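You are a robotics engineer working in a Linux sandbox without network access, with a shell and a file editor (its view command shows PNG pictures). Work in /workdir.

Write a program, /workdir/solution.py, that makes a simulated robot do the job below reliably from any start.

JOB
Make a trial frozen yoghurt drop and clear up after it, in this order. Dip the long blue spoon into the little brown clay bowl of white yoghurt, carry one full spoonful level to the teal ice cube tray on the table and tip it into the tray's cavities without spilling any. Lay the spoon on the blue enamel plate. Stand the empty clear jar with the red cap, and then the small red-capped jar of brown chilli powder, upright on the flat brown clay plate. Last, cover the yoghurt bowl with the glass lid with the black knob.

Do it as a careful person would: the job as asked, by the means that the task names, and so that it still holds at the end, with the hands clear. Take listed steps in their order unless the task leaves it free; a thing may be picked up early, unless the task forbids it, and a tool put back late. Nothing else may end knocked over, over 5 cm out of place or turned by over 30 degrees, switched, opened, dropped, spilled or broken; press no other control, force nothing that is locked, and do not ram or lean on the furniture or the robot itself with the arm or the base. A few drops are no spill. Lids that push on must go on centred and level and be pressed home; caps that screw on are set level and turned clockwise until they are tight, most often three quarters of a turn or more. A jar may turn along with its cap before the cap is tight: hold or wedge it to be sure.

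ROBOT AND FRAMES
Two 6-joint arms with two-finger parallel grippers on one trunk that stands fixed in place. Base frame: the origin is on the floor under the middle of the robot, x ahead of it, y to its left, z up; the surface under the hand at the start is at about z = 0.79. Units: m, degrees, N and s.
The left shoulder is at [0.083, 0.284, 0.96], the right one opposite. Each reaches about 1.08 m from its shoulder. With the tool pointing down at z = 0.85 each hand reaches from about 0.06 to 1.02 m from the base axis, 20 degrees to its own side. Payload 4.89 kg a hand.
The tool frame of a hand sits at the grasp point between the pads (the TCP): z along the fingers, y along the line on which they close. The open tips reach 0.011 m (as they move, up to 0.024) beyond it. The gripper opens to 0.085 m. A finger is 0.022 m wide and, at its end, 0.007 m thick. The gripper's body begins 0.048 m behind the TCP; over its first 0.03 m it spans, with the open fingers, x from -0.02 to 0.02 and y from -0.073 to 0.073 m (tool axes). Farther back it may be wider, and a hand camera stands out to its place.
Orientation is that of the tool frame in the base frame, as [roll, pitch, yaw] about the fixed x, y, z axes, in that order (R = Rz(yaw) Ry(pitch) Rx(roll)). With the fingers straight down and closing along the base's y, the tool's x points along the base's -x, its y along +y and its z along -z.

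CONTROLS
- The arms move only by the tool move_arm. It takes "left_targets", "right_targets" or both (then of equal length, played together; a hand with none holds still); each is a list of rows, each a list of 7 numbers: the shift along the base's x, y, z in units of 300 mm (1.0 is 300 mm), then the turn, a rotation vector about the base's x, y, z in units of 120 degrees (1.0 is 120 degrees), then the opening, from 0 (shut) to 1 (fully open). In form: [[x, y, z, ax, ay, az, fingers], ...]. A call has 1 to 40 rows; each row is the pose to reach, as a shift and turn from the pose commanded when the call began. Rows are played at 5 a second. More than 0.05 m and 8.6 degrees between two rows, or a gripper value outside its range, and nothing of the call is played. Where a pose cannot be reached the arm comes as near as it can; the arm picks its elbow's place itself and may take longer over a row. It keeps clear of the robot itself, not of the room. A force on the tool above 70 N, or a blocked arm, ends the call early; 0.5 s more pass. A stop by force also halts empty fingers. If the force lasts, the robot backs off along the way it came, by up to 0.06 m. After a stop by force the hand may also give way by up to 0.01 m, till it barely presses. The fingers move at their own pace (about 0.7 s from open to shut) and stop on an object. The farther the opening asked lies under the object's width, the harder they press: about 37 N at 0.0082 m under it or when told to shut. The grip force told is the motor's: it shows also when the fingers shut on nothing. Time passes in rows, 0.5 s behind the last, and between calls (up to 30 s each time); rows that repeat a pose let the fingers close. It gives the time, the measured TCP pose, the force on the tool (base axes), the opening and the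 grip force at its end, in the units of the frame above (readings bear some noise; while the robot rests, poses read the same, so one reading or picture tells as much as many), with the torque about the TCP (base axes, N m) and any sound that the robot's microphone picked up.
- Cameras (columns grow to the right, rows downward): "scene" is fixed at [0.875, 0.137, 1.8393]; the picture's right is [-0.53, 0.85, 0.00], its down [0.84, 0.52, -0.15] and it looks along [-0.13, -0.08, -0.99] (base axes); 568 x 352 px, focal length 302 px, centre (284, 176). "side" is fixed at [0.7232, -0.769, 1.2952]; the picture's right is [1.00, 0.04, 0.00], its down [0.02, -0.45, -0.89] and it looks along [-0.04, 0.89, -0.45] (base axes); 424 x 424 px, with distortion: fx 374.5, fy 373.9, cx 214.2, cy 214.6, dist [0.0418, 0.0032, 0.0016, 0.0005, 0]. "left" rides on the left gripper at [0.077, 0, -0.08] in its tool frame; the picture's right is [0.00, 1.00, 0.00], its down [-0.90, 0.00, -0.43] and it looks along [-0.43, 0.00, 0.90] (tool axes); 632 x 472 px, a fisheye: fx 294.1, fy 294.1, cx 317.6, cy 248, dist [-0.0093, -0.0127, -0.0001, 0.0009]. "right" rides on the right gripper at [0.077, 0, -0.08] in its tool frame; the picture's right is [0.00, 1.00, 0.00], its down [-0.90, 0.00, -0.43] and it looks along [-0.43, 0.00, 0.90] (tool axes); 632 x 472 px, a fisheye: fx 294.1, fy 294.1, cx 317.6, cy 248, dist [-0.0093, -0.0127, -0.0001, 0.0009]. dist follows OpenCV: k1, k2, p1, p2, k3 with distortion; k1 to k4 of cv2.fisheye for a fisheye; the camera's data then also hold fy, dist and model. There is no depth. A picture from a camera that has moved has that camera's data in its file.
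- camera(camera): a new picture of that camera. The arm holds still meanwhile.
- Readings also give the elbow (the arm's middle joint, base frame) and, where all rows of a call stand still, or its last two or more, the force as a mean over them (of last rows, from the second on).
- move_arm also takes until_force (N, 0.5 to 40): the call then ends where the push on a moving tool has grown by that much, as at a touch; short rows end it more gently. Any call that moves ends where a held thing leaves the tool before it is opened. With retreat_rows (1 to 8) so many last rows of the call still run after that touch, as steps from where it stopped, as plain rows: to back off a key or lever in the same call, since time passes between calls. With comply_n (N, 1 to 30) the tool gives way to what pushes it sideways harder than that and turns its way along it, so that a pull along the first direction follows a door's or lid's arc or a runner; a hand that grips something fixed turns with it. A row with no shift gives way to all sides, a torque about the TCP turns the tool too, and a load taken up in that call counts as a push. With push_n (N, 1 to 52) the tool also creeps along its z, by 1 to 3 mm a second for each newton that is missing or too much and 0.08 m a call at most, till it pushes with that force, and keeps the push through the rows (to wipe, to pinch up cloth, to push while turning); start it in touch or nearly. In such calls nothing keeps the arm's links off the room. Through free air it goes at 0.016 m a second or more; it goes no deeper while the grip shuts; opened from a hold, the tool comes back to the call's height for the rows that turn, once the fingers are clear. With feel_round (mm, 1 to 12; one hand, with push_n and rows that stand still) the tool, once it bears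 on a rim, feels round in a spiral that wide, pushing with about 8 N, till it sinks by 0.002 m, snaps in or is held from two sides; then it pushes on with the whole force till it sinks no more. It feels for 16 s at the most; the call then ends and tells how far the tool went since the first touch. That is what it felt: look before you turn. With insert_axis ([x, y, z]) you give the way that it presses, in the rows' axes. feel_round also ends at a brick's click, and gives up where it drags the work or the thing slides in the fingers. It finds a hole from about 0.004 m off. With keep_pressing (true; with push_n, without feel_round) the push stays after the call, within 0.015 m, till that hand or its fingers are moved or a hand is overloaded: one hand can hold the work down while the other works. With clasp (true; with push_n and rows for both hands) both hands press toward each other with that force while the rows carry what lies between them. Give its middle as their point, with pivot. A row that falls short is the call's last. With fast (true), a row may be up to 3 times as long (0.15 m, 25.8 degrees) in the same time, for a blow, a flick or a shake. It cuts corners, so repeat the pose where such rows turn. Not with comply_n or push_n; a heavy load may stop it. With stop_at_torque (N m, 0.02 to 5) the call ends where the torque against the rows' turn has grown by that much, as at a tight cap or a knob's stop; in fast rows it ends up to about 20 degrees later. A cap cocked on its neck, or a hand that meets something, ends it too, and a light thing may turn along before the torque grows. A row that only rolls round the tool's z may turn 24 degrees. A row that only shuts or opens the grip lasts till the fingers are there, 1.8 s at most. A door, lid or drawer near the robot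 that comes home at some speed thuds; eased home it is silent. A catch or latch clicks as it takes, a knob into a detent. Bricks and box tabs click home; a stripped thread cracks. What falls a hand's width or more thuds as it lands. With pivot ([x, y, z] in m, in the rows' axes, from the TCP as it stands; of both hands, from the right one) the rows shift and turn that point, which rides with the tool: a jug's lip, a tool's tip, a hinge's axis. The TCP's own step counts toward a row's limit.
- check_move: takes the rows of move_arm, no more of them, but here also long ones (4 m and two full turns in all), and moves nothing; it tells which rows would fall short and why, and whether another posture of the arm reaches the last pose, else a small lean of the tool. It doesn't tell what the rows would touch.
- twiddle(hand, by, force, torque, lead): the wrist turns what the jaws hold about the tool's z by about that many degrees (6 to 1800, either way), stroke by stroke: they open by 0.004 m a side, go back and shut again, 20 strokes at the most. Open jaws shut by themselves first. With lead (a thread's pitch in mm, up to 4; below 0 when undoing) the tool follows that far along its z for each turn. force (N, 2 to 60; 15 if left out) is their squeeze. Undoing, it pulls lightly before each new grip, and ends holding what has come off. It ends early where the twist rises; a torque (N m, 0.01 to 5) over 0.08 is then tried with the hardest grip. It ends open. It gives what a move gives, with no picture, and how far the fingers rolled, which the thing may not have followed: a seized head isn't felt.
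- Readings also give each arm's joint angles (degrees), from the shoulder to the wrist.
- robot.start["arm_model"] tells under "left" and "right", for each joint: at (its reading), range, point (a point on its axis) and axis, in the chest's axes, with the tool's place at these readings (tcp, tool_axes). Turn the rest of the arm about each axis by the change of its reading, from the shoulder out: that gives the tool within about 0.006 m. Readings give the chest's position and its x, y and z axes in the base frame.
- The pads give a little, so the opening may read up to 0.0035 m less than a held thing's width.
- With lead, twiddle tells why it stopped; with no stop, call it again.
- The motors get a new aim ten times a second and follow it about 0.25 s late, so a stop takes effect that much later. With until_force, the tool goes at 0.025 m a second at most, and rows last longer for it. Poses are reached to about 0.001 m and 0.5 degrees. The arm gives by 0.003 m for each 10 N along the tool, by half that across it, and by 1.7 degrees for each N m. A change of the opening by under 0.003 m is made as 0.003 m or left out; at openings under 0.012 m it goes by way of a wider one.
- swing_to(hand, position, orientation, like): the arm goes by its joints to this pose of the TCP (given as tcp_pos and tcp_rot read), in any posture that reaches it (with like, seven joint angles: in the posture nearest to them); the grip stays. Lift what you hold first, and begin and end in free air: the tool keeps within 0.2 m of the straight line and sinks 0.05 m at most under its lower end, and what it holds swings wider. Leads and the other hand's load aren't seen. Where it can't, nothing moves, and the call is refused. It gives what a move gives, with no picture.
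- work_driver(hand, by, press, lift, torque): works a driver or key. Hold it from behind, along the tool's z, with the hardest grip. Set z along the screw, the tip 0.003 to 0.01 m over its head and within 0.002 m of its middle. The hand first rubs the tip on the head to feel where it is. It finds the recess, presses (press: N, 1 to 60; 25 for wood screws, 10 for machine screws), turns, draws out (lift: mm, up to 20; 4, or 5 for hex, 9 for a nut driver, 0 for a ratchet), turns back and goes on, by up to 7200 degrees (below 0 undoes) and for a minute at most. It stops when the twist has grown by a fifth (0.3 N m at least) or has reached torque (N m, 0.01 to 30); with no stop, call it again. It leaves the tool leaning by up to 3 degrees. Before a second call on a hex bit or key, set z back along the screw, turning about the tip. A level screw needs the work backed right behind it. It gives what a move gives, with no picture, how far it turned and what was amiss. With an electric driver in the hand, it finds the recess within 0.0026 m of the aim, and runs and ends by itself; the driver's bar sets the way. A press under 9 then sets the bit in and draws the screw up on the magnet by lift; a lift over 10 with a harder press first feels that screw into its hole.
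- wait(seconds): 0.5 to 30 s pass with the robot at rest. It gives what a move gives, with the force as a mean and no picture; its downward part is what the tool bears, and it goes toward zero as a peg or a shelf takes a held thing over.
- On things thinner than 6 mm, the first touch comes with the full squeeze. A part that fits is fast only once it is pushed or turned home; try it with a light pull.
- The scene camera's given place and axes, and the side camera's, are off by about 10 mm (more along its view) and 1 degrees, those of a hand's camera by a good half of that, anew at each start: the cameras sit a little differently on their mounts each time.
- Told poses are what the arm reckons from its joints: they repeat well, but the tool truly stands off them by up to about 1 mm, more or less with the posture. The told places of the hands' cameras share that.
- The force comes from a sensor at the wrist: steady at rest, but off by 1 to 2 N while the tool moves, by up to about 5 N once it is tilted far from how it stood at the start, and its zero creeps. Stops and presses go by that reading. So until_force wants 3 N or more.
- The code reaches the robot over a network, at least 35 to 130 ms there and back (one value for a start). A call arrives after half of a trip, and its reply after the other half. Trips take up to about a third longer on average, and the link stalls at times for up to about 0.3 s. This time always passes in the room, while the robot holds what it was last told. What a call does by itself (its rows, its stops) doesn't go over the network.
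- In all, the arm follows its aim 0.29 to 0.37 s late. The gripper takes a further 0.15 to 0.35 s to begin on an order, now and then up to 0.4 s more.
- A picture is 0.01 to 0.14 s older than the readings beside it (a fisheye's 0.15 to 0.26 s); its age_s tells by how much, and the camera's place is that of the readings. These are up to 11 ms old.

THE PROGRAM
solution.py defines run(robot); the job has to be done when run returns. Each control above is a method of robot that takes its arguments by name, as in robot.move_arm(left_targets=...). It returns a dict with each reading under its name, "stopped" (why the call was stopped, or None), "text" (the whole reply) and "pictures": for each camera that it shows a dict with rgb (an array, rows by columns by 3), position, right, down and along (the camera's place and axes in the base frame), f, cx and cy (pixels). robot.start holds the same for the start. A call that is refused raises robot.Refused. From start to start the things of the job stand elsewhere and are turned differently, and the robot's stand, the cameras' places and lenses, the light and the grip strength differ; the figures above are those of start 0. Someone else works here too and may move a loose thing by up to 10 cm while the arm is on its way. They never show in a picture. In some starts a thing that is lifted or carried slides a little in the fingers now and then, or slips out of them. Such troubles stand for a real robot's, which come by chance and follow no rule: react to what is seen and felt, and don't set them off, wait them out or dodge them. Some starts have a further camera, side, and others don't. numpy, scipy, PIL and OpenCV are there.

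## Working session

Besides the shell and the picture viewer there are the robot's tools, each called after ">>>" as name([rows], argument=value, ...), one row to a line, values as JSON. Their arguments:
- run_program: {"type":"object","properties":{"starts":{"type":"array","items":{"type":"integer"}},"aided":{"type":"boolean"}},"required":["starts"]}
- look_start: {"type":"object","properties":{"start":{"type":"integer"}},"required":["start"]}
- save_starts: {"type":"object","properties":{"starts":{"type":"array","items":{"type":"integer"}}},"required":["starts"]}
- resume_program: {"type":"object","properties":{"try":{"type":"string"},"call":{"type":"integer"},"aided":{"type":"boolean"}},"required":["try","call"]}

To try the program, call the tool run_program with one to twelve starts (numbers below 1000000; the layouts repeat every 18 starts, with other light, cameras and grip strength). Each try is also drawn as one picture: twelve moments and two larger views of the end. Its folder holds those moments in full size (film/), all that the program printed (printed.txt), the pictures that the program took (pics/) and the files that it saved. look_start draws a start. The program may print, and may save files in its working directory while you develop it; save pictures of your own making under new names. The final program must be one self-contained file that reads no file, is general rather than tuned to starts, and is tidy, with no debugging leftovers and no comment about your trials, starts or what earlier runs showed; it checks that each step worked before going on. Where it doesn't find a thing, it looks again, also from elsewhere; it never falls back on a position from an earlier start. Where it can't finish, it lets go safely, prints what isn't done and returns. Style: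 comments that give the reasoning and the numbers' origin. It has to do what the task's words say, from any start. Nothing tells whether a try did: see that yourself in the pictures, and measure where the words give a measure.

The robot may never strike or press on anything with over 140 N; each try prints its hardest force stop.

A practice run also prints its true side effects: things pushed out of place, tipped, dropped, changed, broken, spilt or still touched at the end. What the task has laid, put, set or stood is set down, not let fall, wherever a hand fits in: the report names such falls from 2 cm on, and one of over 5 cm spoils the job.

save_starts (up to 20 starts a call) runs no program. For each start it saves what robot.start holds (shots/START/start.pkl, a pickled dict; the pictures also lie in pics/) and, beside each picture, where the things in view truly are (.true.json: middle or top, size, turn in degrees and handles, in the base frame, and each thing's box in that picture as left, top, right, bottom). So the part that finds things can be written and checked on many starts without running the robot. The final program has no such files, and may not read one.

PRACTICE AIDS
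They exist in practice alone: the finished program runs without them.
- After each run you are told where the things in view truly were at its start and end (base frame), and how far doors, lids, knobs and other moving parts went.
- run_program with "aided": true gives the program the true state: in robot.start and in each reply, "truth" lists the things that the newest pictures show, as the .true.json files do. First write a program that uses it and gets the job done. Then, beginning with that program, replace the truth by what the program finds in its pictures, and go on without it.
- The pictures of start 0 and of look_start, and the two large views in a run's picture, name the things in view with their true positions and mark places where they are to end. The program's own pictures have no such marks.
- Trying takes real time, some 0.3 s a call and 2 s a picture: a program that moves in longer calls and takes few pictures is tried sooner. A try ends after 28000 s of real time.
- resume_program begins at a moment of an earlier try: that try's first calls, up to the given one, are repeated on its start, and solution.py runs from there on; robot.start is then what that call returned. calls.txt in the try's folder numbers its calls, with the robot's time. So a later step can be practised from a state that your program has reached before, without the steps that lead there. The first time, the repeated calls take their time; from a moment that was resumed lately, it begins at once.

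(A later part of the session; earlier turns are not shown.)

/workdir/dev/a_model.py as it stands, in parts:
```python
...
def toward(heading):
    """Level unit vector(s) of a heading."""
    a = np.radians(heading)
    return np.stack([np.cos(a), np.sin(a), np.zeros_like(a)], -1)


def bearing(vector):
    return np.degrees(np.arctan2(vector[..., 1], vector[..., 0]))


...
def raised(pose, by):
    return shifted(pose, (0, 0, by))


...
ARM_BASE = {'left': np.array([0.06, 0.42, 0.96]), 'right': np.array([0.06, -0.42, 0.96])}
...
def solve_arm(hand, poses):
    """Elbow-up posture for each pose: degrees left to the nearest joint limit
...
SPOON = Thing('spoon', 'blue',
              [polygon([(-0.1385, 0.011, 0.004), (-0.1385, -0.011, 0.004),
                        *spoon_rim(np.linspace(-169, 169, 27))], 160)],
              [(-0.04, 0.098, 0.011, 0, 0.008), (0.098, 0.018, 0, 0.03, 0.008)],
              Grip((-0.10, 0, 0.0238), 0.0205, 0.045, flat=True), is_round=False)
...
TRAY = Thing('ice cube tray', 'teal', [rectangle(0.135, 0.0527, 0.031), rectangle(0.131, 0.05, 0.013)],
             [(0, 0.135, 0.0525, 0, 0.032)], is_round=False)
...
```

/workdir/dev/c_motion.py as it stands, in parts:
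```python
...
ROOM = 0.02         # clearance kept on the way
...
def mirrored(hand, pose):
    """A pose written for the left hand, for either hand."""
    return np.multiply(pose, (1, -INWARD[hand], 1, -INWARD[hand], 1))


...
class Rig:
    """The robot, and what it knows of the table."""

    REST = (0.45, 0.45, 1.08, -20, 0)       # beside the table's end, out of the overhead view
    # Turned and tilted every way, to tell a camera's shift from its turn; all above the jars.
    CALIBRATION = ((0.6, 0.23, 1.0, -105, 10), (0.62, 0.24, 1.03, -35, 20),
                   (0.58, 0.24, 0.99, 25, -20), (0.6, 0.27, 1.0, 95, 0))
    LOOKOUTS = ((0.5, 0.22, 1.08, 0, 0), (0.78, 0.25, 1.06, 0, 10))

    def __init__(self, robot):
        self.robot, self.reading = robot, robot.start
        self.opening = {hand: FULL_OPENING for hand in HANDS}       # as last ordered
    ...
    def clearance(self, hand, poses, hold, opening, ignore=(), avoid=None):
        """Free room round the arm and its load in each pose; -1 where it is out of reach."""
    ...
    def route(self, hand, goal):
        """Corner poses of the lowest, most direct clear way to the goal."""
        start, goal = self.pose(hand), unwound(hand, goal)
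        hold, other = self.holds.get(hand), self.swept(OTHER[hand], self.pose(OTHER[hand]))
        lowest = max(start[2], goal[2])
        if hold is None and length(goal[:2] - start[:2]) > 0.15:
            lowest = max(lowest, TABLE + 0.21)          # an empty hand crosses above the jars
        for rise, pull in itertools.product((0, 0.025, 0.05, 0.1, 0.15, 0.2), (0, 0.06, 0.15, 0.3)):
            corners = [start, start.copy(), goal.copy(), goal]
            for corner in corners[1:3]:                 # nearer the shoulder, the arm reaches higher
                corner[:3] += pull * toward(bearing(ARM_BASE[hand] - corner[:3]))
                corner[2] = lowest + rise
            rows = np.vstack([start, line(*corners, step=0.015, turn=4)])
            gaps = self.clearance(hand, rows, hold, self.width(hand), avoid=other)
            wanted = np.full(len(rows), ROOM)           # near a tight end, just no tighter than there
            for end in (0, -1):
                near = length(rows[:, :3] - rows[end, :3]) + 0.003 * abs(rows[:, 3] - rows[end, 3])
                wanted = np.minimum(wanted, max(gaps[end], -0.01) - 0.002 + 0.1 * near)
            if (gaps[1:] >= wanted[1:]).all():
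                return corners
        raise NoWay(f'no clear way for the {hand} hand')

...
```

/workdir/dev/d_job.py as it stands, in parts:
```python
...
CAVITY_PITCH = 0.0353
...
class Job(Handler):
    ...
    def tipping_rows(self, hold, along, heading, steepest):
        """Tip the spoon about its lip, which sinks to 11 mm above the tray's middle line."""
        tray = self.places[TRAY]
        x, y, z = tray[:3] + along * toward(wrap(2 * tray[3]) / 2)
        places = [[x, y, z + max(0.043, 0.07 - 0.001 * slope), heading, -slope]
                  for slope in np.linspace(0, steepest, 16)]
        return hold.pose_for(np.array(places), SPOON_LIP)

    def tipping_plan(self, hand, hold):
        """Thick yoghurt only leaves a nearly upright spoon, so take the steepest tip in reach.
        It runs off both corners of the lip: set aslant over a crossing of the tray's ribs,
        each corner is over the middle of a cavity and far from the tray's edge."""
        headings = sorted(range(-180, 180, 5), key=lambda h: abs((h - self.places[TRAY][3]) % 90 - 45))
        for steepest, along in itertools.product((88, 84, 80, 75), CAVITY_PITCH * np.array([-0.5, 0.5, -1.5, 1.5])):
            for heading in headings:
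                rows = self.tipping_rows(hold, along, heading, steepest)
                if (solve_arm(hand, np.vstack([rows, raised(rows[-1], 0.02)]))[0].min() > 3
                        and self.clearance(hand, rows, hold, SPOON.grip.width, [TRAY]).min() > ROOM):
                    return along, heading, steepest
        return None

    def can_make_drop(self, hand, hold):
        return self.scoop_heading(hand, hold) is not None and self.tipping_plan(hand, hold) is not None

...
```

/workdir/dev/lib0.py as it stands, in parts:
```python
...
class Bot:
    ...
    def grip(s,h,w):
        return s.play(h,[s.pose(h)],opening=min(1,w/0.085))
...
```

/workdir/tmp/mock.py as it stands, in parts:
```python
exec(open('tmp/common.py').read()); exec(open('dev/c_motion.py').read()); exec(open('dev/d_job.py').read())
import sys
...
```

```bash
cd /workdir; python3 - <<'E'
s=open('dev/c_motion.py').read()
s=s.replace("(0, 0.06, 0.15, 0.3)):","(0, 0.15, 0.4, 0.8)):").replace('''            for corner in corners[1:3]:                 # nearer the shoulder, the arm reaches higher
                corner[:3] += pull * toward(bearing(ARM_BASE[hand] - corner[:3]))
''','''            for corner in corners[1:3]:                 # at mid-reach, the arm gets higher
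                corner[:2] += pull * (mirrored(hand, self.LOOKOUTS[0]) - corner)[:2]
''').replace("REST = (0.45, 0.45, 1.08, -20, 0) ","REST = (0.42, 0.58, 1.08, -40, 0) ")
open('dev/c_motion.py','w').write(s)
s=open('dev/d_job.py').read()
a=s.index("        headings = sorted(range(-180, 180, 5)"); b=s.index("    def can_make_drop")
s=s[:a]+'''        def cost(plan):
            along, heading, steepest = plan
            return 200 * abs(along) + abs((heading - self.places[TRAY][3]) % 90 - 45) - 4 * steepest

        crossings = CAVITY_PITCH * np.arange(-2.5, 3)
        for plan in sorted(itertools.product(crossings, range(-180, 180, 5), (88, 84, 80)), key=cost):
            rows = self.tipping_rows(hold, *plan)
            if (solve_arm(hand, np.vstack([rows, raised(rows[-1], 0.02)]))[0].min() > 5
                    and self.clearance(hand, rows, hold, SPOON.grip.width, [TRAY]).min() > ROOM):
                return plan
        return None

'''+s[b:]
open('dev/d_job.py','w').write(s)
E
timeout 570 python3 tmp/mock.py "[0]" "range(18)" v | cut -c1-330
```

```text
0 0  The job is done.
    sim 219 cpu 1 l+[0.72, -0.04, -90.0, -0.0] dip -70 tip [-0.018, 135.0, 84.0] l-[0.83, 0.07, -50.0] l+[0.88, -0.24, -40.0, 45.0] l-[1.0, 0.19, -10.0] l+[0.97, 0.39, 0.0, 15.0] l-[0.93, 0.21, -10.0] r+[0.42, 0.06, 51.0, -0.0] r-[0.7, 0.08, 80.0]
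0 1  The job is done.
    sim 217 cpu 1 l+[0.67, -0.14, -90.0, -0.0] dip -70 tip [-0.088, -55.0, 88.0] l-[0.81, -0.06, -35.0] r+[0.83, -0.34, 10.0, 35.0] r-[0.95, 0.09, 30.0] l+[0.92, 0.29, 0.0, 15.0] l-[0.88, 0.11, -20.0] l+[0.4, -0.01, -50.0, -0.0] l-[0.7, 0.04, 0.0]
0 2  The job is done.
    sim 215 cpu 1 l+[0.78, -0.11, -188.0, -0.0] dip -70 tip [-0.018, 135.0, 84.0] l-[0.84, 0.02, -25.0] l+[0.88, -0.24, -40.0, 45.0] l-[1.0, 0.19, -10.0] l+[0.97, 0.39, 0.0, 15.0] l-[0.93, 0.21, -10.0] l+[0.45, 0.19, -28.0, -0.0] l-[0.68, 0.1, -30.0]
0 3  The job is done.
    sim 203 cpu 1 l+[0.49, -0.1, 5.0, -0.0] dip -70 tip [-0.053, -50.0, 88.0] l-[0.8, 0.03, -30.0] l+[0.83, -0.24, -40.0, 35.0] l-[0.95, 0.19, -10.0] l+[0.92, 0.39, 0.0, -0.0] l-[0.88, 0.21, -10.0] l+[0.47, 0.06, -41.0, -0.0] l-[0.68, 0.12, -60.0]
0 4  The job is done.
    sim 213 cpu 1 l+[0.73, -0.03, -174.0, -0.0] dip -70 tip [-0.053, -45.0, 88.0] l-[0.89, 0.07, -25.0] l+[0.83, -0.19, -40.0, 25.0] l-[0.95, 0.24, -10.0] l+[0.92, 0.44, 0.0, -0.0] l-[0.88, 0.26, -10.0] r+[0.37, 0.26, 67.0, -0.0] r-[0.67, 0.16, 40.0]
0 5  The job is done.
    sim 208 cpu 1 l+[0.67, -0.04, -90.0, -0.0] dip -70 tip [-0.053, -50.0, 88.0] l-[0.8, 0.03, -30.0] l+[0.83, -0.24, -40.0, 35.0] l-[0.95, 0.19, -10.0] l+[0.92, 0.39, 0.0, -0.0] l-[0.88, 0.21, -10.0] r+[0.46, -0.15, 39.0, -0.0] r-[0.58, 0.11, 50.0]
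0 6  The job is done.
    sim 204 cpu 1 l+[0.67, -0.04, -90.0, -0.0] dip -70 tip [-0.053, -50.0, 88.0] l-[0.8, 0.03, -30.0] l+[0.83, -0.24, -40.0, 35.0] l-[0.95, 0.19, -10.0] l+[0.92, 0.39, 0.0, -0.0] l-[0.88, 0.21, -10.0] l+[0.34, 0.0, -54.0, -0.0] l-[0.66, 0.13, -30.0]
0 7  The job is done.
    sim 211 cpu 1 l+[0.53, -0.17, -92.0, -0.0] dip -70 tip [-0.053, -50.0, 88.0] l-[0.81, 0.04, -35.0] l+[0.83, -0.24, -40.0, 35.0] l-[0.95, 0.19, -10.0] l+[0.92, 0.39, 0.0, -0.0] l-[0.88, 0.21, -10.0] r+[0.41, 0.08, 57.0, 0.0] r-[0.69, 0.08, 40.0]
0 8  The job is done.
    sim 211 cpu 1 l+[0.49, -0.11, 0.0, -0.0] dip -70 tip [-0.053, -50.0, 88.0] l-[0.8, 0.03, -30.0] l+[0.83, -0.24, -40.0, 35.0] l-[0.95, 0.19, -10.0] l+[0.92, 0.39, 0.0, -0.0] l-[0.88, 0.21, -10.0] r+[0.37, 0.18, 60.0, -0.0] r-[0.65, 0.12, 40.0]
0 9  The job is done.
    sim 223 cpu 1 l+[0.67, -0.09, -90.0, -0.0] dip -70 tip [-0.088, -45.0, 88.0] l-[0.8, -0.02, -30.0] r+[0.83, -0.29, 10.0, 45.0] r-[0.95, 0.14, 30.0] l+[0.92, 0.34, -10.0, -0.0] l-[0.88, 0.16, -20.0] r+[0.35, 0.17, 65.0, -0.0] r-[0.53, -0.06, 40.0]
0 10  The job is done.
    sim 222 cpu 1 l+[0.67, -0.14, -90.0, -0.0] dip -70 tip [-0.088, -55.0, 88.0] l-[0.81, -0.06, -35.0] r+[0.83, -0.34, 10.0, 35.0] r-[0.95, 0.09, 30.0] l+[0.92, 0.29, -10.0, 15.0] l-[0.88, 0.11, -20.0] r+[0.36, 0.0, 52.0, 0.0] r-[0.65, 0.05, 30.0]
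0 11  The job is done.
    sim 219 cpu 1 l+[0.72, -0.04, -90.0, -0.0] dip -70 tip [-0.018, 135.0, 84.0] l-[0.84, 0.02, -25.0] l+[0.88, -0.24, -40.0, 45.0] l-[1.0, 0.19, -10.0] l+[0.97, 0.39, 0.0, 15.0] l-[0.93, 0.21, -10.0] r+[0.41, 0.11, 57.0, -0.0] r-[0.7, 0.08, 40.0]
0 12  The job is done.
    sim 209 cpu 1 l+[0.67, -0.04, -90.0, -0.0] dip -70 tip [-0.053, -50.0, 88.0] l-[0.8, 0.03, -30.0] l+[0.83, -0.24, -40.0, 35.0] l-[0.95, 0.19, -10.0] l+[0.92, 0.39, 0.0, -0.0] l-[0.88, 0.21, -10.0] r+[0.41, 0.0, 50.0, -0.0] r-[0.67, 0.16, 40.0]
0 13  The job is done.
    sim 213 cpu 1 l+[0.45, -0.3, 57.0, 0.0] dip -70 tip [-0.053, -50.0, 88.0] l-[0.8, 0.03, -30.0] l+[0.83, -0.24, -40.0, 35.0] l-[0.95, 0.19, -10.0] l+[0.92, 0.39, 0.0, -0.0] l-[0.88, 0.21, -10.0] r+[0.39, 0.09, 53.0, -0.0] r-[0.67, 0.05, 40.0]
0 14  The job is done.
    sim 204 cpu 1 l+[0.67, -0.04, -90.0, -0.0] dip -70 tip [-0.053, -50.0, 88.0] l-[0.8, 0.03, -30.0] l+[0.83, -0.24, -40.0, 35.0] l-[0.95, 0.19, -10.0] l+[0.92, 0.39, 0.0, -0.0] l-[0.88, 0.21, -10.0] l+[0.35, -0.03, -57.0, 0.0] l-[0.68, 0.11, -60.0]
0 15  The job is done.
    sim 214 cpu 1 l+[0.45, -0.12, 2.0, 0.0] dip -70 tip [-0.018, 135.0, 84.0] l-[0.84, 0.02, -25.0] l+[0.88, -0.24, -40.0, 45.0] l-[1.0, 0.19, -10.0] l+[0.97, 0.39, 0.0, 15.0] l-[0.93, 0.21, -10.0] l+[0.46, 0.12, -39.0, -0.0] l-[0.69, 0.16, -30.0]
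0 16  The job is done.
    sim 204 cpu 1 l+[0.67, -0.04, -90.0, -0.0] dip -70 tip [-0.053, -50.0, 88.0] l-[0.8, 0.03, -30.0] l+[0.83, -0.24, -40.0, 35.0] l-[0.95, 0.19, -10.0] l+[0.92, 0.39, 0.0, -0.0] l-[0.88, 0.21, -10.0] l+[0.41, -0.08, -57.0, 0.0] l-[0.66, 0.08, -30.0]
0 17  The job is done.
    sim 204 cpu 1 l+[0.67, -0.04, -90.0, -0.0] dip -70 tip [-0.053, -50.0, 88.0] l-[0.8, 0.03, -30.0] l+[0.83, -0.24, -40.0, 35.0] l-[0.95, 0.19, -10.0] l+[0.92, 0.39, 0.0, -0.0] l-[0.88, 0.21, -10.0] l+[0.4, -0.05, -58.0, -0.0] l-[0.69, 0.15, 10.0]
```

```bash
cd /workdir; ls; ls dev tmp; cat mk.sh; wc -l dev/*.py; cat dev/a_model.py
```

```text
dev
mk.sh
pics
runs
shots
solution.py
start0
tmp
dev:
a_model.py
b_vision.py
c_motion.py
cam0.py
d_job.py
e1.py
e10.py
e11.py
e12.py
e13.py
e14.py
e2.py
e3.py
e4.py
e5.py
e6.py
e7.py
e8.py
e9.py
lib0.py
z_debug.py

tmp:
M0.pkl
cal.py
cal0.pkl
chair.py
col.py
common.py
crop.py
g4.py
geo.py
geo2.py
geo3.py
lev.py
m.png
m1.png
mock.py
mont.py
mp.py
pr.py
t1.py
t2.py
tab.py
#!/bin/bash
cd /workdir; cat dev/a_model.py dev/b_vision.py dev/c_motion.py dev/d_job.py "$@" > solution.py
  276 dev/a_model.py
  303 dev/b_vision.py
  244 dev/c_motion.py
   62 dev/cam0.py
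  378 dev/d_job.py
   32 dev/e1.py
   12 dev/e10.py
   25 dev/e11.py
   31 dev/e12.py
   20 dev/e13.py
   12 dev/e14.py
   23 dev/e2.py
    7 dev/e3.py
   17 dev/e4.py
   10 dev/e5.py
   18 dev/e6.py
   21 dev/e7.py
   21 dev/e8.py
   32 dev/e9.py
   62 dev/lib0.py
   48 dev/z_debug.py
 1654 total
"""Make a trial frozen yoghurt drop and clear up after it.

The things are found by colour and outline in the pictures of the overhead
camera and the two hand cameras, whose mounting errors are first measured on
the lace cloth. Every move is checked beforehand against a model of the arms,
every thing is looked at again just before it is touched, and every step is
confirmed by sight or by feel before the next one begins.

A hand pose is (x, y, z, heading, lean): the fingers close along a level line
and point down, leaning by `lean` degrees toward `heading`. The place of a
thing is (x, y, z, heading, lean) too, of the middle of its underside.
"""
import contextlib
import itertools
from dataclasses import dataclass

import cv2
import numpy as np
from scipy.optimize import least_squares
from scipy.spatial import cKDTree
from scipy.spatial.transform import Rotation

TABLE = 0.79                    # given with the job; heights are then felt by touch
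HANDS = ('left', 'right')
OTHER = {'left': 'right', 'right': 'left'}
FULL_OPENING = 0.085
WORK_AREA = (0.15, 1.25, -0.65, 0.75)   # x and y limits of what the arms can reach


class Trouble(Exception):
    """A step did not go as planned; it may be tried again."""


class NoWay(Trouble):
    """No clear way leads to a pose; nothing has moved."""


# ---------------------------------------------------------------- geometry

def wrap(degrees):
    return (degrees + 180) % 360 - 180


def toward(heading):
    """Level unit vector(s) of a heading."""
    a = np.radians(heading)
    return np.stack([np.cos(a), np.sin(a), np.zeros_like(a)], -1)


def bearing(vector):
    return np.degrees(np.arctan2(vector[..., 1], vector[..., 0]))


def length(vector):
    return np.linalg.norm(vector, axis=-1)


def axes(place):
    """Axes (as columns) of a place: x along its heading, raised by its lean."""
    place = np.asarray(place, float)
    ahead, lean = toward(place[..., 3]), np.radians(place[..., 4:5])
    x = ahead * np.cos(lean) + np.sin(lean) * (0, 0, 1)
    y = toward(place[..., 3] + 90)
    return np.stack([x, y, np.cross(x, y)], -1)


def tool_axes(pose):
    """Axes of the tool frame; the hand camera sits behind the heading."""
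    return axes(pose) * (-1, 1, -1)


def in_room(place, points):
    """Points given in a thing's own axes, in the base frame."""
    return place[:3] + np.asarray(points, float) @ axes(place).T


def shifted(pose, by):
    moved = np.array(pose, float)
    moved[..., :3] += by
    return moved


def raised(pose, by):
    return shifted(pose, (0, 0, by))


def line(*poses, step=0.04, turn=7.0):
    """Rows through these poses (without the first), inside move_arm's row limits."""
    rows = []
    for a, b in zip(poses, poses[1:]):
        change = np.subtract(b, a)
        count = int(np.ceil(max(length(change[:3]) / step, length(change[3:]) / turn)))
        rows += [a + change * (i + 1) / count for i in range(count)]
    return np.array(rows or [poses[-1]], float)


# --------------------------------------------------------------- arm model

# Lengths read from robot.start["arm_model"]: two mirrored six-joint arms.
ARM_BASE = {'left': np.array([0.06, 0.42, 0.96]), 'right': np.array([0.06, -0.42, 0.96])}
INWARD = {'left': -1, 'right': 1}
UPPER_ARM, FOREARM, WRIST_SIDE, WRIST_LINK, TOOL_LENGTH = 0.425, 0.3922, 0.134, 0.0997, 0.2422
# The joints' ranges, narrowed so that elbow and wrist stay off their stretched postures.
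JOINT_LOW = np.array([-100, -25, 14, -60, 12, -171])
JOINT_HIGH = np.array([100, 105, 158, 268, 168, 171])


def solve_arm(hand, poses):
    """Elbow-up posture for each pose: degrees left to the nearest joint limit
    (negative if out of reach) and the elbow and the three wrist joints."""
    poses, side = np.atleast_2d(poses), INWARD[hand]
    tool, base = tool_axes(poses), ARM_BASE[hand]
    wrist3 = poses[:, :3] - TOOL_LENGTH * tool[:, :, 2]
    span = np.maximum(length((wrist3 - base)[:, :2]), WRIST_SIDE)
    swing = bearing(wrist3 - base) - np.degrees(np.arcsin(side * WRIST_SIDE / span))
    ahead, across = toward(swing), toward(swing + 90)
    link = np.cross(tool[:, :, 2], across)
    link /= length(link)[:, None] + 1e-9
    wrist2 = wrist3 - WRIST_LINK * link
    wrist1 = wrist2 - side * WRIST_SIDE * across
    out, up = ((wrist1 - base) * ahead).sum(1), wrist1[:, 2] - base[2]
    cosine = (out ** 2 + up ** 2 - UPPER_ARM ** 2 - FOREARM ** 2) / (2 * UPPER_ARM * FOREARM)
    bend = np.arccos(np.clip(cosine, -1, 1))
    stoop = np.arctan2(out, up) - np.arctan2(FOREARM * np.sin(bend), UPPER_ARM + FOREARM * np.cos(bend))
    joints = np.degrees([
        np.radians(side * swing), stoop, bend,
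        stoop + bend + np.arctan2(link[:, 2], (link * ahead).sum(1)),
        np.arccos(side * (tool[:, :, 2] * across).sum(1)),
        side * np.arctan2((tool[:, :, 1] * link).sum(1), -(tool[:, :, 0] * link).sum(1))]).T
    margin = np.minimum(joints - JOINT_LOW, JOINT_HIGH - joints).min(1)
    elbow = base + UPPER_ARM * (ahead * np.sin(stoop)[:, None] + np.cos(stoop)[:, None] * (0, 0, 1))
    return margin, (elbow, wrist1, wrist2, wrist3)


def unwound(hand, pose):
    """The pose with its heading within half a turn of the arm's own direction,
    so that blending two poses never takes the wrist through its end stop."""
    pose = np.array(pose, float)
    own = bearing(pose[..., :3] - ARM_BASE[hand]) - 10 * INWARD[hand]
    pose[..., 3] = own + wrap(pose[..., 3] - own)
    return pose


def fingertip(opening):
    """How far the tips reach beyond the TCP: 0.024 m shut, 0.011 m fully open."""
    return 0.024 - 0.013 * (opening / FULL_OPENING) ** 2


def arm_balls(hand, poses, opening):
    """Balls (x, y, z, radius) that enclose gripper, camera and arm, for each pose."""
    poses = np.atleast_2d(poses)
    half, tip = opening / 2, fingertip(opening)
    finger = [(0, half + 0.003, tip - 0.011, 0.011), (0, half + 0.007, tip - 0.028, 0.013),
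              (0, half + 0.016, tip - 0.055, 0.02), (0, 0.052, -0.068, 0.024)]
    own = np.array(finger + [(x, -y, z, r) for x, y, z, r in finger]
                   + [(0, 0, -0.072, 0.024), (0.077, 0, -0.092, 0.028), (0.045, 0, -0.125, 0.03)]
                   + [(0, 0, z, 0.047) for z in np.arange(-0.11, -0.29, -0.04)])
    centres = [poses[:, None, :3] + own[:, :3] @ tool_axes(poses).transpose(0, 2, 1)]
    radii = list(own[:, 3])
    elbow, wrist1, wrist2, wrist3 = solve_arm(hand, poses)[1]
    beside = wrist2 - wrist1                  # the upper arm runs beside the forearm's plane
    for a, b, radius, count in ((wrist3, wrist2 + 0.4 * (wrist2 - wrist3), 0.05, 3),
                                (wrist2, wrist1 - 0.15 * beside, 0.05, 4),
                                (wrist1, elbow, 0.048, 9), (elbow, elbow + beside, 0.07, 3),
                                (elbow + beside, ARM_BASE[hand] + beside, 0.065, 7)):
        centres.append(a[:, None] + (b - a)[:, None] * np.linspace(0, 1, count)[:, None])
        radii += [radius] * count
    centres = np.concatenate(centres, 1)
    return np.dstack([centres, np.broadcast_to(radii, centres.shape[:2])])


# ------------------------------------------------------------------ things

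@dataclass
class Grip:
    """How a thing is picked up."""
    point: tuple            # where the TCP goes, in the thing's own axes
    width: float            # of the thing between the pads
    opening: float          # of the fingers on their way in and out
    leans: tuple = (0,)     # leans of the hand that are possible, the best first
    flat: bool = False      # a flat handle: taken along its length, with the tips at the table


@dataclass(eq=False)
class Thing:
    """Measures of one thing, in metres, about the middle of its underside."""
    name: str
    colour: str
    rings: list             # edges of the coloured part; the outermost in a view is its outline
    solids: list            # upright prisms: (middle x, half length, half width, rounding, top)
    grip: Grip = None
    is_round: bool = True   # of the coloured part
    sunken: bool = False    # the colour is seen through an opening: the innermost edge counts

    def footprint(self):
        """Points round the underside."""
        ring = circle(1, 0)[::2]
        return np.vstack([polygon(np.sign(ring) * (x, y, 0) + rounding * ring + (middle, 0, 0), 30)
                          for middle, x, y, rounding, _ in self.solids])


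@dataclass
class Hold:
    """How a thing sits in a hand."""
    thing: Thing
    point: tuple            # the TCP, in the thing's own axes
    turn: float             # the hand's heading and lean, less those of the thing
    lean: float

    def pose_for(self, place, at=(0, 0, 0)):
        """Hand pose(s) that bring the thing's point `at` to this place."""
        return shifted(place, axes(place) @ np.subtract(self.point, at)) + (0, 0, 0, self.turn, self.lean)

    def place_from(self, pose):
        place = np.subtract(pose, (0, 0, 0, self.turn, self.lean))
        return shifted(place, -axes(place) @ np.array(self.point))


def circle(radius, z):
    return radius * toward(np.arange(0, 360, 5)) + (0, 0, z)


def polygon(corners, count=120):
    """Evenly spaced points round a closed, anticlockwise list of corners."""
    corners = np.array(list(corners) + [corners[0]], float)
    run = np.r_[0, np.cumsum(length(np.diff(corners, axis=0)))]
    at = (np.arange(count) + 0.5) * run[-1] / count
    return np.stack([np.interp(at, run, column) for column in corners.T], -1)


def rectangle(x, y, z):
    return polygon([(x, y, z), (-x, y, z), (-x, -y, z), (x, -y, z)])


def spoon_rim(angles, inset=0.0):
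    """Points on the oval rim of the spoon's bowl; angle 0 is its tip."""
    return toward(angles) * (0.0485 - inset, 0.03 - inset, 0) + (0.098, 0, 0.006)


# All sizes were measured in close, calibrated views of the things.
# The spoon is taken where its handle is widest, the jars by their caps, which leaves
# their weight hanging below the pads; a leaning hand reaches up to 0.14 m farther.
JAR_LEANS = (0, 15, 25, 35, 45, 55)
SPOON = Thing('spoon', 'blue',
              [polygon([(-0.1385, 0.011, 0.004), (-0.1385, -0.011, 0.004),
                        *spoon_rim(np.linspace(-169, 169, 27))], 160)],
              [(-0.04, 0.098, 0.011, 0, 0.008), (0.098, 0.018, 0, 0.03, 0.008)],
              Grip((-0.10, 0, 0.0238), 0.0205, 0.045, flat=True), is_round=False)
BOWL = Thing('yoghurt bowl', 'white', [circle(0.063, 0.0305), circle(0.0653, 0.0387)],
             [(0, 0, 0, 0.069, 0.041)], sunken=True)
TRAY = Thing('ice cube tray', 'teal', [rectangle(0.135, 0.0527, 0.031), rectangle(0.131, 0.05, 0.013)],
             [(0, 0.135, 0.0525, 0, 0.032)], is_round=False)
BLUE_PLATE = Thing('enamel plate', 'blue', [circle(0.1133, 0.016)], [(0, 0, 0, 0.115, 0.021)])
CLAY_PLATE = Thing('clay plate', 'clay', [circle(0.104, 0.016)], [(0, 0, 0, 0.105, 0.021)])
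EMPTY_JAR = Thing('empty jar', 'red', [circle(0.031, 0.1475), circle(0.0305, 0.13)],
                  [(0, 0, 0, 0.034, 0.149)], Grip((0, 0, 0.133), 0.064, FULL_OPENING, JAR_LEANS))
CHILLI_JAR = Thing('chilli jar', 'red', [circle(0.0215, 0.128), circle(0.0205, 0.11)],
                   [(0, 0, 0, 0.025, 0.129)], Grip((0, 0, 0.113), 0.046, 0.07, JAR_LEANS))
LID = Thing('glass lid', 'black', [circle(0.02, 0.06), circle(0.02, 0.047)],
            [(0, 0.02, 0, 0.0955, 0.02), (0, 0, 0, 0.07, 0.033), (0, 0, 0, 0.022, 0.063)],
            Grip((0, 0, 0.06), 0.043, 0.07))
THINGS = (SPOON, BOWL, TRAY, BLUE_PLATE, CLAY_PLATE, EMPTY_JAR, CHILLI_JAR, LID)


def distance_to(thing, place, points):
    """Distance from points to a thing that stands at this place (negative inside)."""
    local = (points - place[:3]) @ axes(place)
    gaps = []
    for middle, half_x, half_y, rounding, top in thing.solids:
        x, y = abs(local[..., 0] - middle) - half_x, abs(local[..., 1]) - half_y
        aside = np.hypot(np.maximum(x, 0), np.maximum(y, 0)) + np.minimum(np.maximum(x, y), 0) - rounding
        above = local[..., 2] - top
        gaps.append(np.hypot(np.maximum(aside, 0), np.maximum(above, 0))
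                    + np.minimum(np.maximum(aside, above), 0))
    return np.min(gaps, 0)
```

```bash
cd /workdir; cat dev/b_vision.py
```

```text
# ----------------------------------------------------------------- cameras

def ramp(value, low, high):
    return np.clip((value - low) / (high - low), 0, 1)


def colour_map(colour, rgb):
    """How well each pixel fits a colour (0 to 1); rgb is relative to the white cloth."""
    r, g, b = np.moveaxis(rgb, -1, 0)
    most, least = rgb.max(-1), rgb.min(-1)
    scale = most + 0.1                        # keeps the noise of dark pixels from counting as hue
    if colour == 'blue':
        return ramp((b - np.maximum(r, g)) / scale, 0.08, 0.26)
    if colour == 'teal':
        return ramp((g - r) / scale, 0.04, 0.2) * ramp((b - g) / scale, 0.22, 0.12)
    if colour == 'red':
        return ramp((r - g) / scale, 0.3, 0.52) * ramp((g - b) / scale, 0.12, 0.04) * ramp(r, 0.3, 0.5)
    if colour == 'clay':
        return ramp((r - b) / scale, 0.25, 0.5) * ramp((g - b) / scale, 0.03, 0.1)
    if colour == 'black':
        return ramp(most, 0.6, 0.35) * ramp((most - least) / scale, 0.26, 0.16)
    return ramp(least, 0.3, 0.7)


def sample(image, pixels):
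    pixels = np.asarray(pixels, np.float32)
    return cv2.remap(image, pixels[..., 0], pixels[..., 1], cv2.INTER_LINEAR)


def grid(area, z, cell):
    x, y = np.meshgrid(np.arange(*area[:2], cell), np.arange(*area[2:], cell), indexing='ij')
    return np.stack([x, y, np.full_like(x, z)], -1)


class View:
    """One picture, its camera's geometry, and which of its pixels show the room."""

    def __init__(self, camera, picture, mount, arms):
        self.camera = camera
        self.told_position = np.array(picture['position'], float)
        u, _, vt = np.linalg.svd(np.transpose([picture[key] for key in ('right', 'down', 'along')]))
        self.told_axes = u @ vt
        self.focal = np.array([picture['f'], picture.get('fy', picture['f'])])
        self.centre = np.array([picture['cx'], picture['cy']])
        self.fisheye = picture.get('model') == 'fisheye'
        self.dist = np.array(picture.get('dist', np.zeros(5)), float)
        self.remount(mount)
        rgb = np.asarray(picture['rgb'], np.float32)
        few = rgb[::4, ::4].reshape(-1, 3)    # the cloth is the bulk of what is bright
        self.rgb = rgb / np.median(few[few.min(1) >= np.percentile(few.min(1), 80)], 0).clip(1)
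        self.clear = self.unhidden(arms)
        self.maps = {}

    def remount(self, mount):
        """Correct the told camera pose by a shift and a turn in the camera's own axes."""
        self.position = self.told_position + self.told_axes @ mount[:3]
        self.axes = self.told_axes @ Rotation.from_rotvec(mount[3:]).as_matrix()

    def project(self, points):
        local = (np.asarray(points, float) - self.position) @ self.axes
        aside, k = length(local[..., :2]) + 1e-12, self.dist
        if self.fisheye:
            t = np.minimum(np.arctan2(aside, local[..., 2]), 1.6)
            radius = t * (1 + k[0] * t ** 2 + k[1] * t ** 4 + k[2] * t ** 6 + k[3] * t ** 8)
        else:
            t = aside / np.maximum(local[..., 2], aside / 3)
            radius = t * (1 + k[0] * t ** 2 + k[1] * t ** 4 + k[4] * t ** 6)
        return local[..., :2] * (radius / aside)[..., None] * self.focal + self.centre

    def unhidden(self, arms):
        """Mask of the pixels not hidden by the robot; arms holds (pose, opening) by hand."""
        mask = np.zeros(self.rgb.shape[:2], np.uint8)
        if self.fisheye:                      # its round image ends 1.07 rad off the axis
            cv2.circle(mask, self.centre.astype(int).tolist(), int(1.03 * self.focal[0]), 1, -1)
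        else:
            mask[:] = 1
        for hand, (pose, opening) in arms.items():
            if hand == self.camera:
                for corners in gripper_hulls(opening):
                    pixels = self.project(pose[:3] + corners @ tool_axes(pose).T)
                    cv2.fillConvexPoly(mask, cv2.convexHull(pixels.astype(np.int32)), 0)
                continue
            for ball in arm_balls(hand, pose, opening)[0]:
                across = np.linalg.svd((ball[:3] - self.position)[None])[2][1:]
                pixels = self.project(ball[:3] + circle(ball[3] + 0.008, 0)[::6, :2] @ across)
                if (ball[:3] - self.position) @ self.axes[:, 2] > 0:
                    cv2.fillConvexPoly(mask, cv2.convexHull(pixels.astype(np.int32)), 0)
        return mask.astype(np.float32)

    def shows(self, colour, pixels):
        """The colour's strength at these pixels, and whether they are in clear view."""
        if colour not in self.maps:
            self.maps[colour] = colour_map(colour, self.rgb).astype(np.float32)
        return sample(self.maps[colour], pixels), sample(self.clear, pixels) > 0.99


def gripper_hulls(opening):
    """Corner points (tool axes) of the pads, linkages and palm, which a hand's camera sees."""
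    half, tip = opening / 2, fingertip(opening) + 0.001
    parts = [(0.012, [(half - 0.002, tip), (half + 0.01, tip),
                      (half - 0.002, tip - 0.045), (half + 0.018, tip - 0.045)]),
             (0.019, [(half, tip - 0.045), (half + 0.03, tip - 0.045), (0.004, -0.085), (0.072, -0.08)]),
             (0.04, [(0, -0.066), (0.04, -0.066), (0, -0.1), (0.04, -0.1)])]
    return [np.array([(x, side * y, z) for x in (-thick, thick) for y, z in section])
            for thick, section in parts for side in (-1, 1)]


def cloth_matches(a, b, slack):
    """Rays (camera axes) along which two views see the same patches of the lace.

    Both are redrawn from straight above, where they differ by a small shift only.
    `slack` bounds that shift and stays well below the lace's period of 0.13 m."""
    cell = 0.003 if 'scene' in (a.camera, b.camera) else 0.0015    # about a pixel on the table
    half, reach = 14, int(slack / cell)
    points = grid(WORK_AREA, TABLE, cell)
    plans, clear = [], True
    for view in (a, b):
        pixels = view.project(points)
        plans.append(cv2.GaussianBlur(sample(view.rgb[..., 1], pixels), (0, 0), 1.0))
        clear = clear & (sample(view.clear, pixels) > 0.99)
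        # Beyond 63 degrees from the vertical the lace is too foreshortened.
        clear = clear & (length(points - view.position) < 2.2 * (view.position[2] - TABLE))
    pairs, edge = [], half + reach
    for i, j in itertools.product(*(range(edge, size - edge, 18) for size in clear.shape)):
        patch = np.s_[i - half:i + half + 1, j - half:j + half + 1]
        if not clear[patch].all() or plans[0][patch].std() < 0.04 or plans[0][patch].mean() < 0.6:
            continue
        around = plans[1][i - edge:i + edge + 1, j - edge:j + edge + 1]
        score = cv2.matchTemplate(around, plans[0][patch], cv2.TM_CCOEFF_NORMED)
        m, n = np.unravel_index(score.argmax(), score.shape)
        if score[m, n] > 0.8 and 0 < min(m, n) and max(m, n) < 2 * reach:
            peaks = [0.5 * (s[0] - s[2]) / (s[0] - 2 * s[1] + s[2] - 1e-9)
                     for s in (score[m - 1:m + 2, n], score[m, n - 1:n + 2])]
            shift = np.array([m + peaks[0] - reach, n + peaks[1] - reach, 0]) * cell
            pairs.append((points[i, j], points[i, j] + shift))
    pairs = np.reshape(pairs, (-1, 2, 3))
    return (pairs[:, 0] - a.position) @ a.axes, (pairs[:, 1] - b.position) @ b.axes


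def calibrate(views):
    """Mounting errors of the cameras that make all views agree on the cloth."""
    cameras = sorted({view.camera for view in views})
    usual = np.tile([0.01] * 3 + [np.radians(1)] * 3, len(cameras))   # errors named with the job

    def on_table(view, rays):
        rays = rays @ view.axes.T
        return view.position[:2] + rays[:, :2] * (TABLE - view.position[2]) / rays[:, 2:]

    def misfit(errors, matches):
        for view in views:
            view.remount(errors.reshape(-1, 6)[cameras.index(view.camera)])
        gaps = [(on_table(a, rays[0]) - on_table(b, rays[1])).ravel() / 0.001 for a, b, rays in matches]
        return np.concatenate(gaps + [errors / usual])

    errors = np.zeros(len(usual))
    for slack, tolerance in ((0.045, 4.0), (0.009, 0.7)):
        matches = [(a, b, cloth_matches(a, b, slack)) for a, b in itertools.combinations(views, 2)]
        errors = least_squares(misfit, errors, args=(matches,), loss='cauchy',
                               f_scale=tolerance, x_scale=usual).x
        left = misfit(errors, matches)
    if len(left) < 400 or np.median(abs(left)) > 1.5:
        raise Trouble('the cameras do not agree on the cloth')
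    return dict(zip(cameras, errors.reshape(-1, 6)))


def find_cloth(view):
    """Outline (x, y corners) of the table's cloth: the largest bright patch from above."""
    cell = 0.005
    white, clear = view.shows('white', view.project(grid(WORK_AREA, TABLE, cell)))
    bright = (cv2.blur(white * clear, (5, 5)) > 0.5).astype(np.uint8)
    patches, _ = cv2.findContours(bright, cv2.RETR_EXTERNAL, cv2.CHAIN_APPROX_SIMPLE)
    if not patches:
        raise Trouble('the table is not in view')
    hull = cv2.convexHull(max(patches, key=cv2.contourArea))[:, 0, ::-1]
    return (hull * cell + WORK_AREA[::2]).astype(np.float32)


# ---------------------------------------------------------- finding things

# Shares of a thing's visible outline that lie on edges of its colour. Other things may
# hide a part of it; a wrong place or a wrong thing rarely gets above a third.
SURE, LIKELY = 0.8, 0.5


def candidates(thing, view, z, cloth, count=3):
    """Rough places on the cloth where a patch of the thing's colour, size and shape shows."""
    cell, ring = 0.004, thing.rings[0]
    points = grid(WORK_AREA, z + ring[:, 2].mean(), cell)
    colour, clear = view.shows(thing.colour, view.project(points))
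    clear = clear.astype(np.float32)
    size = int(length(ring[:, :2]).max() / cell) + 5

    def share(mask):
        total, seen = (cv2.filter2D(image, -1, mask / np.float32(mask.sum()), borderType=cv2.BORDER_CONSTANT)
                       for image in (colour * clear, clear))
        return total / np.maximum(seen, 0.6)

    headings = [0] if thing.is_round else np.arange(0, 360, 5)
    scores = []
    for heading in headings:
        corners = (ring @ axes([0, 0, 0, heading, 0]).T)[:, 1::-1] / cell + size
        inside = np.zeros((2 * size + 1, 2 * size + 1), np.uint8)
        cv2.fillPoly(inside, [np.round(corners * 16).astype(np.int32)], 1, shift=4)
        border = cv2.dilate(inside, np.ones((3, 3), np.uint8), iterations=1 if thing.sunken else 3) - inside
        scores.append(share(inside) - share(border))
    best, turned = np.max(scores, 0), np.argmax(scores, 0)
    best *= cv2.fillConvexPoly(np.zeros(best.shape, np.uint8), ((cloth - WORK_AREA[::2]) / cell)[:, ::-1].astype(np.int32), 1)
    places = []
    for _ in range(count):
        at = np.unravel_index(best.argmax(), best.shape)
        if best[at] > 0.25:
            places.append(np.array([*points[at][:2], z, headings[turned[at]], 0]))
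        best[length(points - points[at]) < 0.04] = 0
    return places


def edges(thing, view, place, slack):
    """Where the colour really ends, across each visible point of the expected outline.

    Gives the outline's points (own axes), their outward normals and the edges' pixels,
    the error to expect of each (pixels), and whether a clear edge was there at all."""
    rings = np.array(thing.rings)
    pixels = view.project(in_room(place, rings))
    run = np.roll(pixels[0], -1, 0) - np.roll(pixels[0], 1, 0)
    normal = run[:, ::-1] * (1, -1) / (length(run)[:, None] + 1e-9)
    normal *= np.sign(((pixels[0] - pixels[0].mean(0)) * normal).sum())
    outermost = ((pixels * normal).sum(-1) * (-1 if thing.sunken else 1)).argmax(0)
    points, pixels = (array[outermost, np.arange(len(normal))] for array in (rings, pixels))
    scale = view.focal[0] / length(in_room(place, points) - view.position)      # pixels a metre
    offsets = np.linspace(-1, 1, 41) * (slack * scale + 3)[:, None]
    colour, clear = view.shows(thing.colour, pixels[:, None] + offsets[..., None] * normal[:, None])
    step = np.float32([[1, 2, 2, 2, 0, -2, -2, -2, -1]]) / 7
    fall = cv2.filter2D(colour, -1, step, borderType=cv2.BORDER_REPLICATE)
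    at = fall.argmax(1)
    found = pixels + offsets[np.arange(len(at)), at][:, None] * normal
    seen = clear.all(1)
    return [array[seen] for array in (points, normal, found, 0.5 + 0.0006 * scale, fall.max(1) > 0.3)]


def fit(thing, views, place_of, guess, slacks=(0.012, 0.005, 0.003)):
    """Adjust the numbers behind place_of until the outline lies on the edges in all views.

    Gives them, and the share of the visible outline that lies on an edge."""
    def misses(numbers, found):
        place = place_of(numbers)
        return np.concatenate([((view.project(in_room(place, points)) - pixels) * normal).sum(1) / error
                               for view, (points, normal, pixels, error, _) in zip(views, found)])

    numbers = np.array(guess, float)
    for slack in slacks:
        found = [edges(thing, view, place_of(numbers), slack) for view in views]
        sharp = np.concatenate([item[4] for item in found])
        if sharp.sum() < 0.2 * len(thing.rings[0]):
            return numbers, 0.0
        numbers = least_squares(lambda n: misses(n, found)[sharp], numbers, loss='cauchy',
                                f_scale=slack / 0.003, x_scale='jac', max_nfev=15).x
    return numbers, np.mean(sharp & (abs(misses(numbers, found)) < 2.5))


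def fit_standing(thing, views, place):
    """Refine the place of a thing that stands level at a known height."""
    free = [0, 1] if thing.is_round else [0, 1, 3]

    def place_of(numbers):
        result = np.array(place, float)
        result[free] = numbers
        return result

    numbers, quality = fit(thing, views, place_of, place[free])
    return place_of(numbers), quality


def lid_heading(views, place):
    """Heading of the oval lid's long axis: along its steel rim the picture is smooth,
    while an oval that is turned wrongly runs over the lace."""
    rim = toward(np.arange(0, 360, 2)) * (0.108, 0.0885, 0) + (0, 0, 0.008)
    headings = np.arange(0, 180, 5)
    points = np.array([in_room(np.r_[place[:3], heading, 0], rim) for heading in headings])
    rough, count = 0, 1
    for view in views:
        pixels = view.project(points)
        clear = sample(view.clear, pixels)[:, 1:] > 0.99
        rough += (np.minimum(abs(np.diff(sample(view.rgb[..., 1], pixels))), 0.1) * clear).sum(1)
        count += clear.sum(1)
    return headings[np.argmin(rough / count)]


def covered_length(view, place):
    """Length of the spoon's rim that lies under yoghurt. A load bulges over the rim,
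    whereas the film that stays on a used spoon leaves the rim blue."""
    x = np.arange(-0.03, 0.0401, 0.002)
    angles = np.degrees(np.arccos(x / 0.0485))
    sides = []
    for side in (-1, 1):
        across = np.array([spoon_rim(side * angles, inset) for inset in np.linspace(-0.002, 0.006, 9)])
        blue, clear = view.shows('blue', view.project(in_room(place, across)))
        if clear.mean() > 0.9:
            sides.append(0.002 * (blue.max(0) < 0.4).sum())
    if not sides:
        raise Trouble("the spoon's bowl is not in view")
    return np.mean(sides)
```

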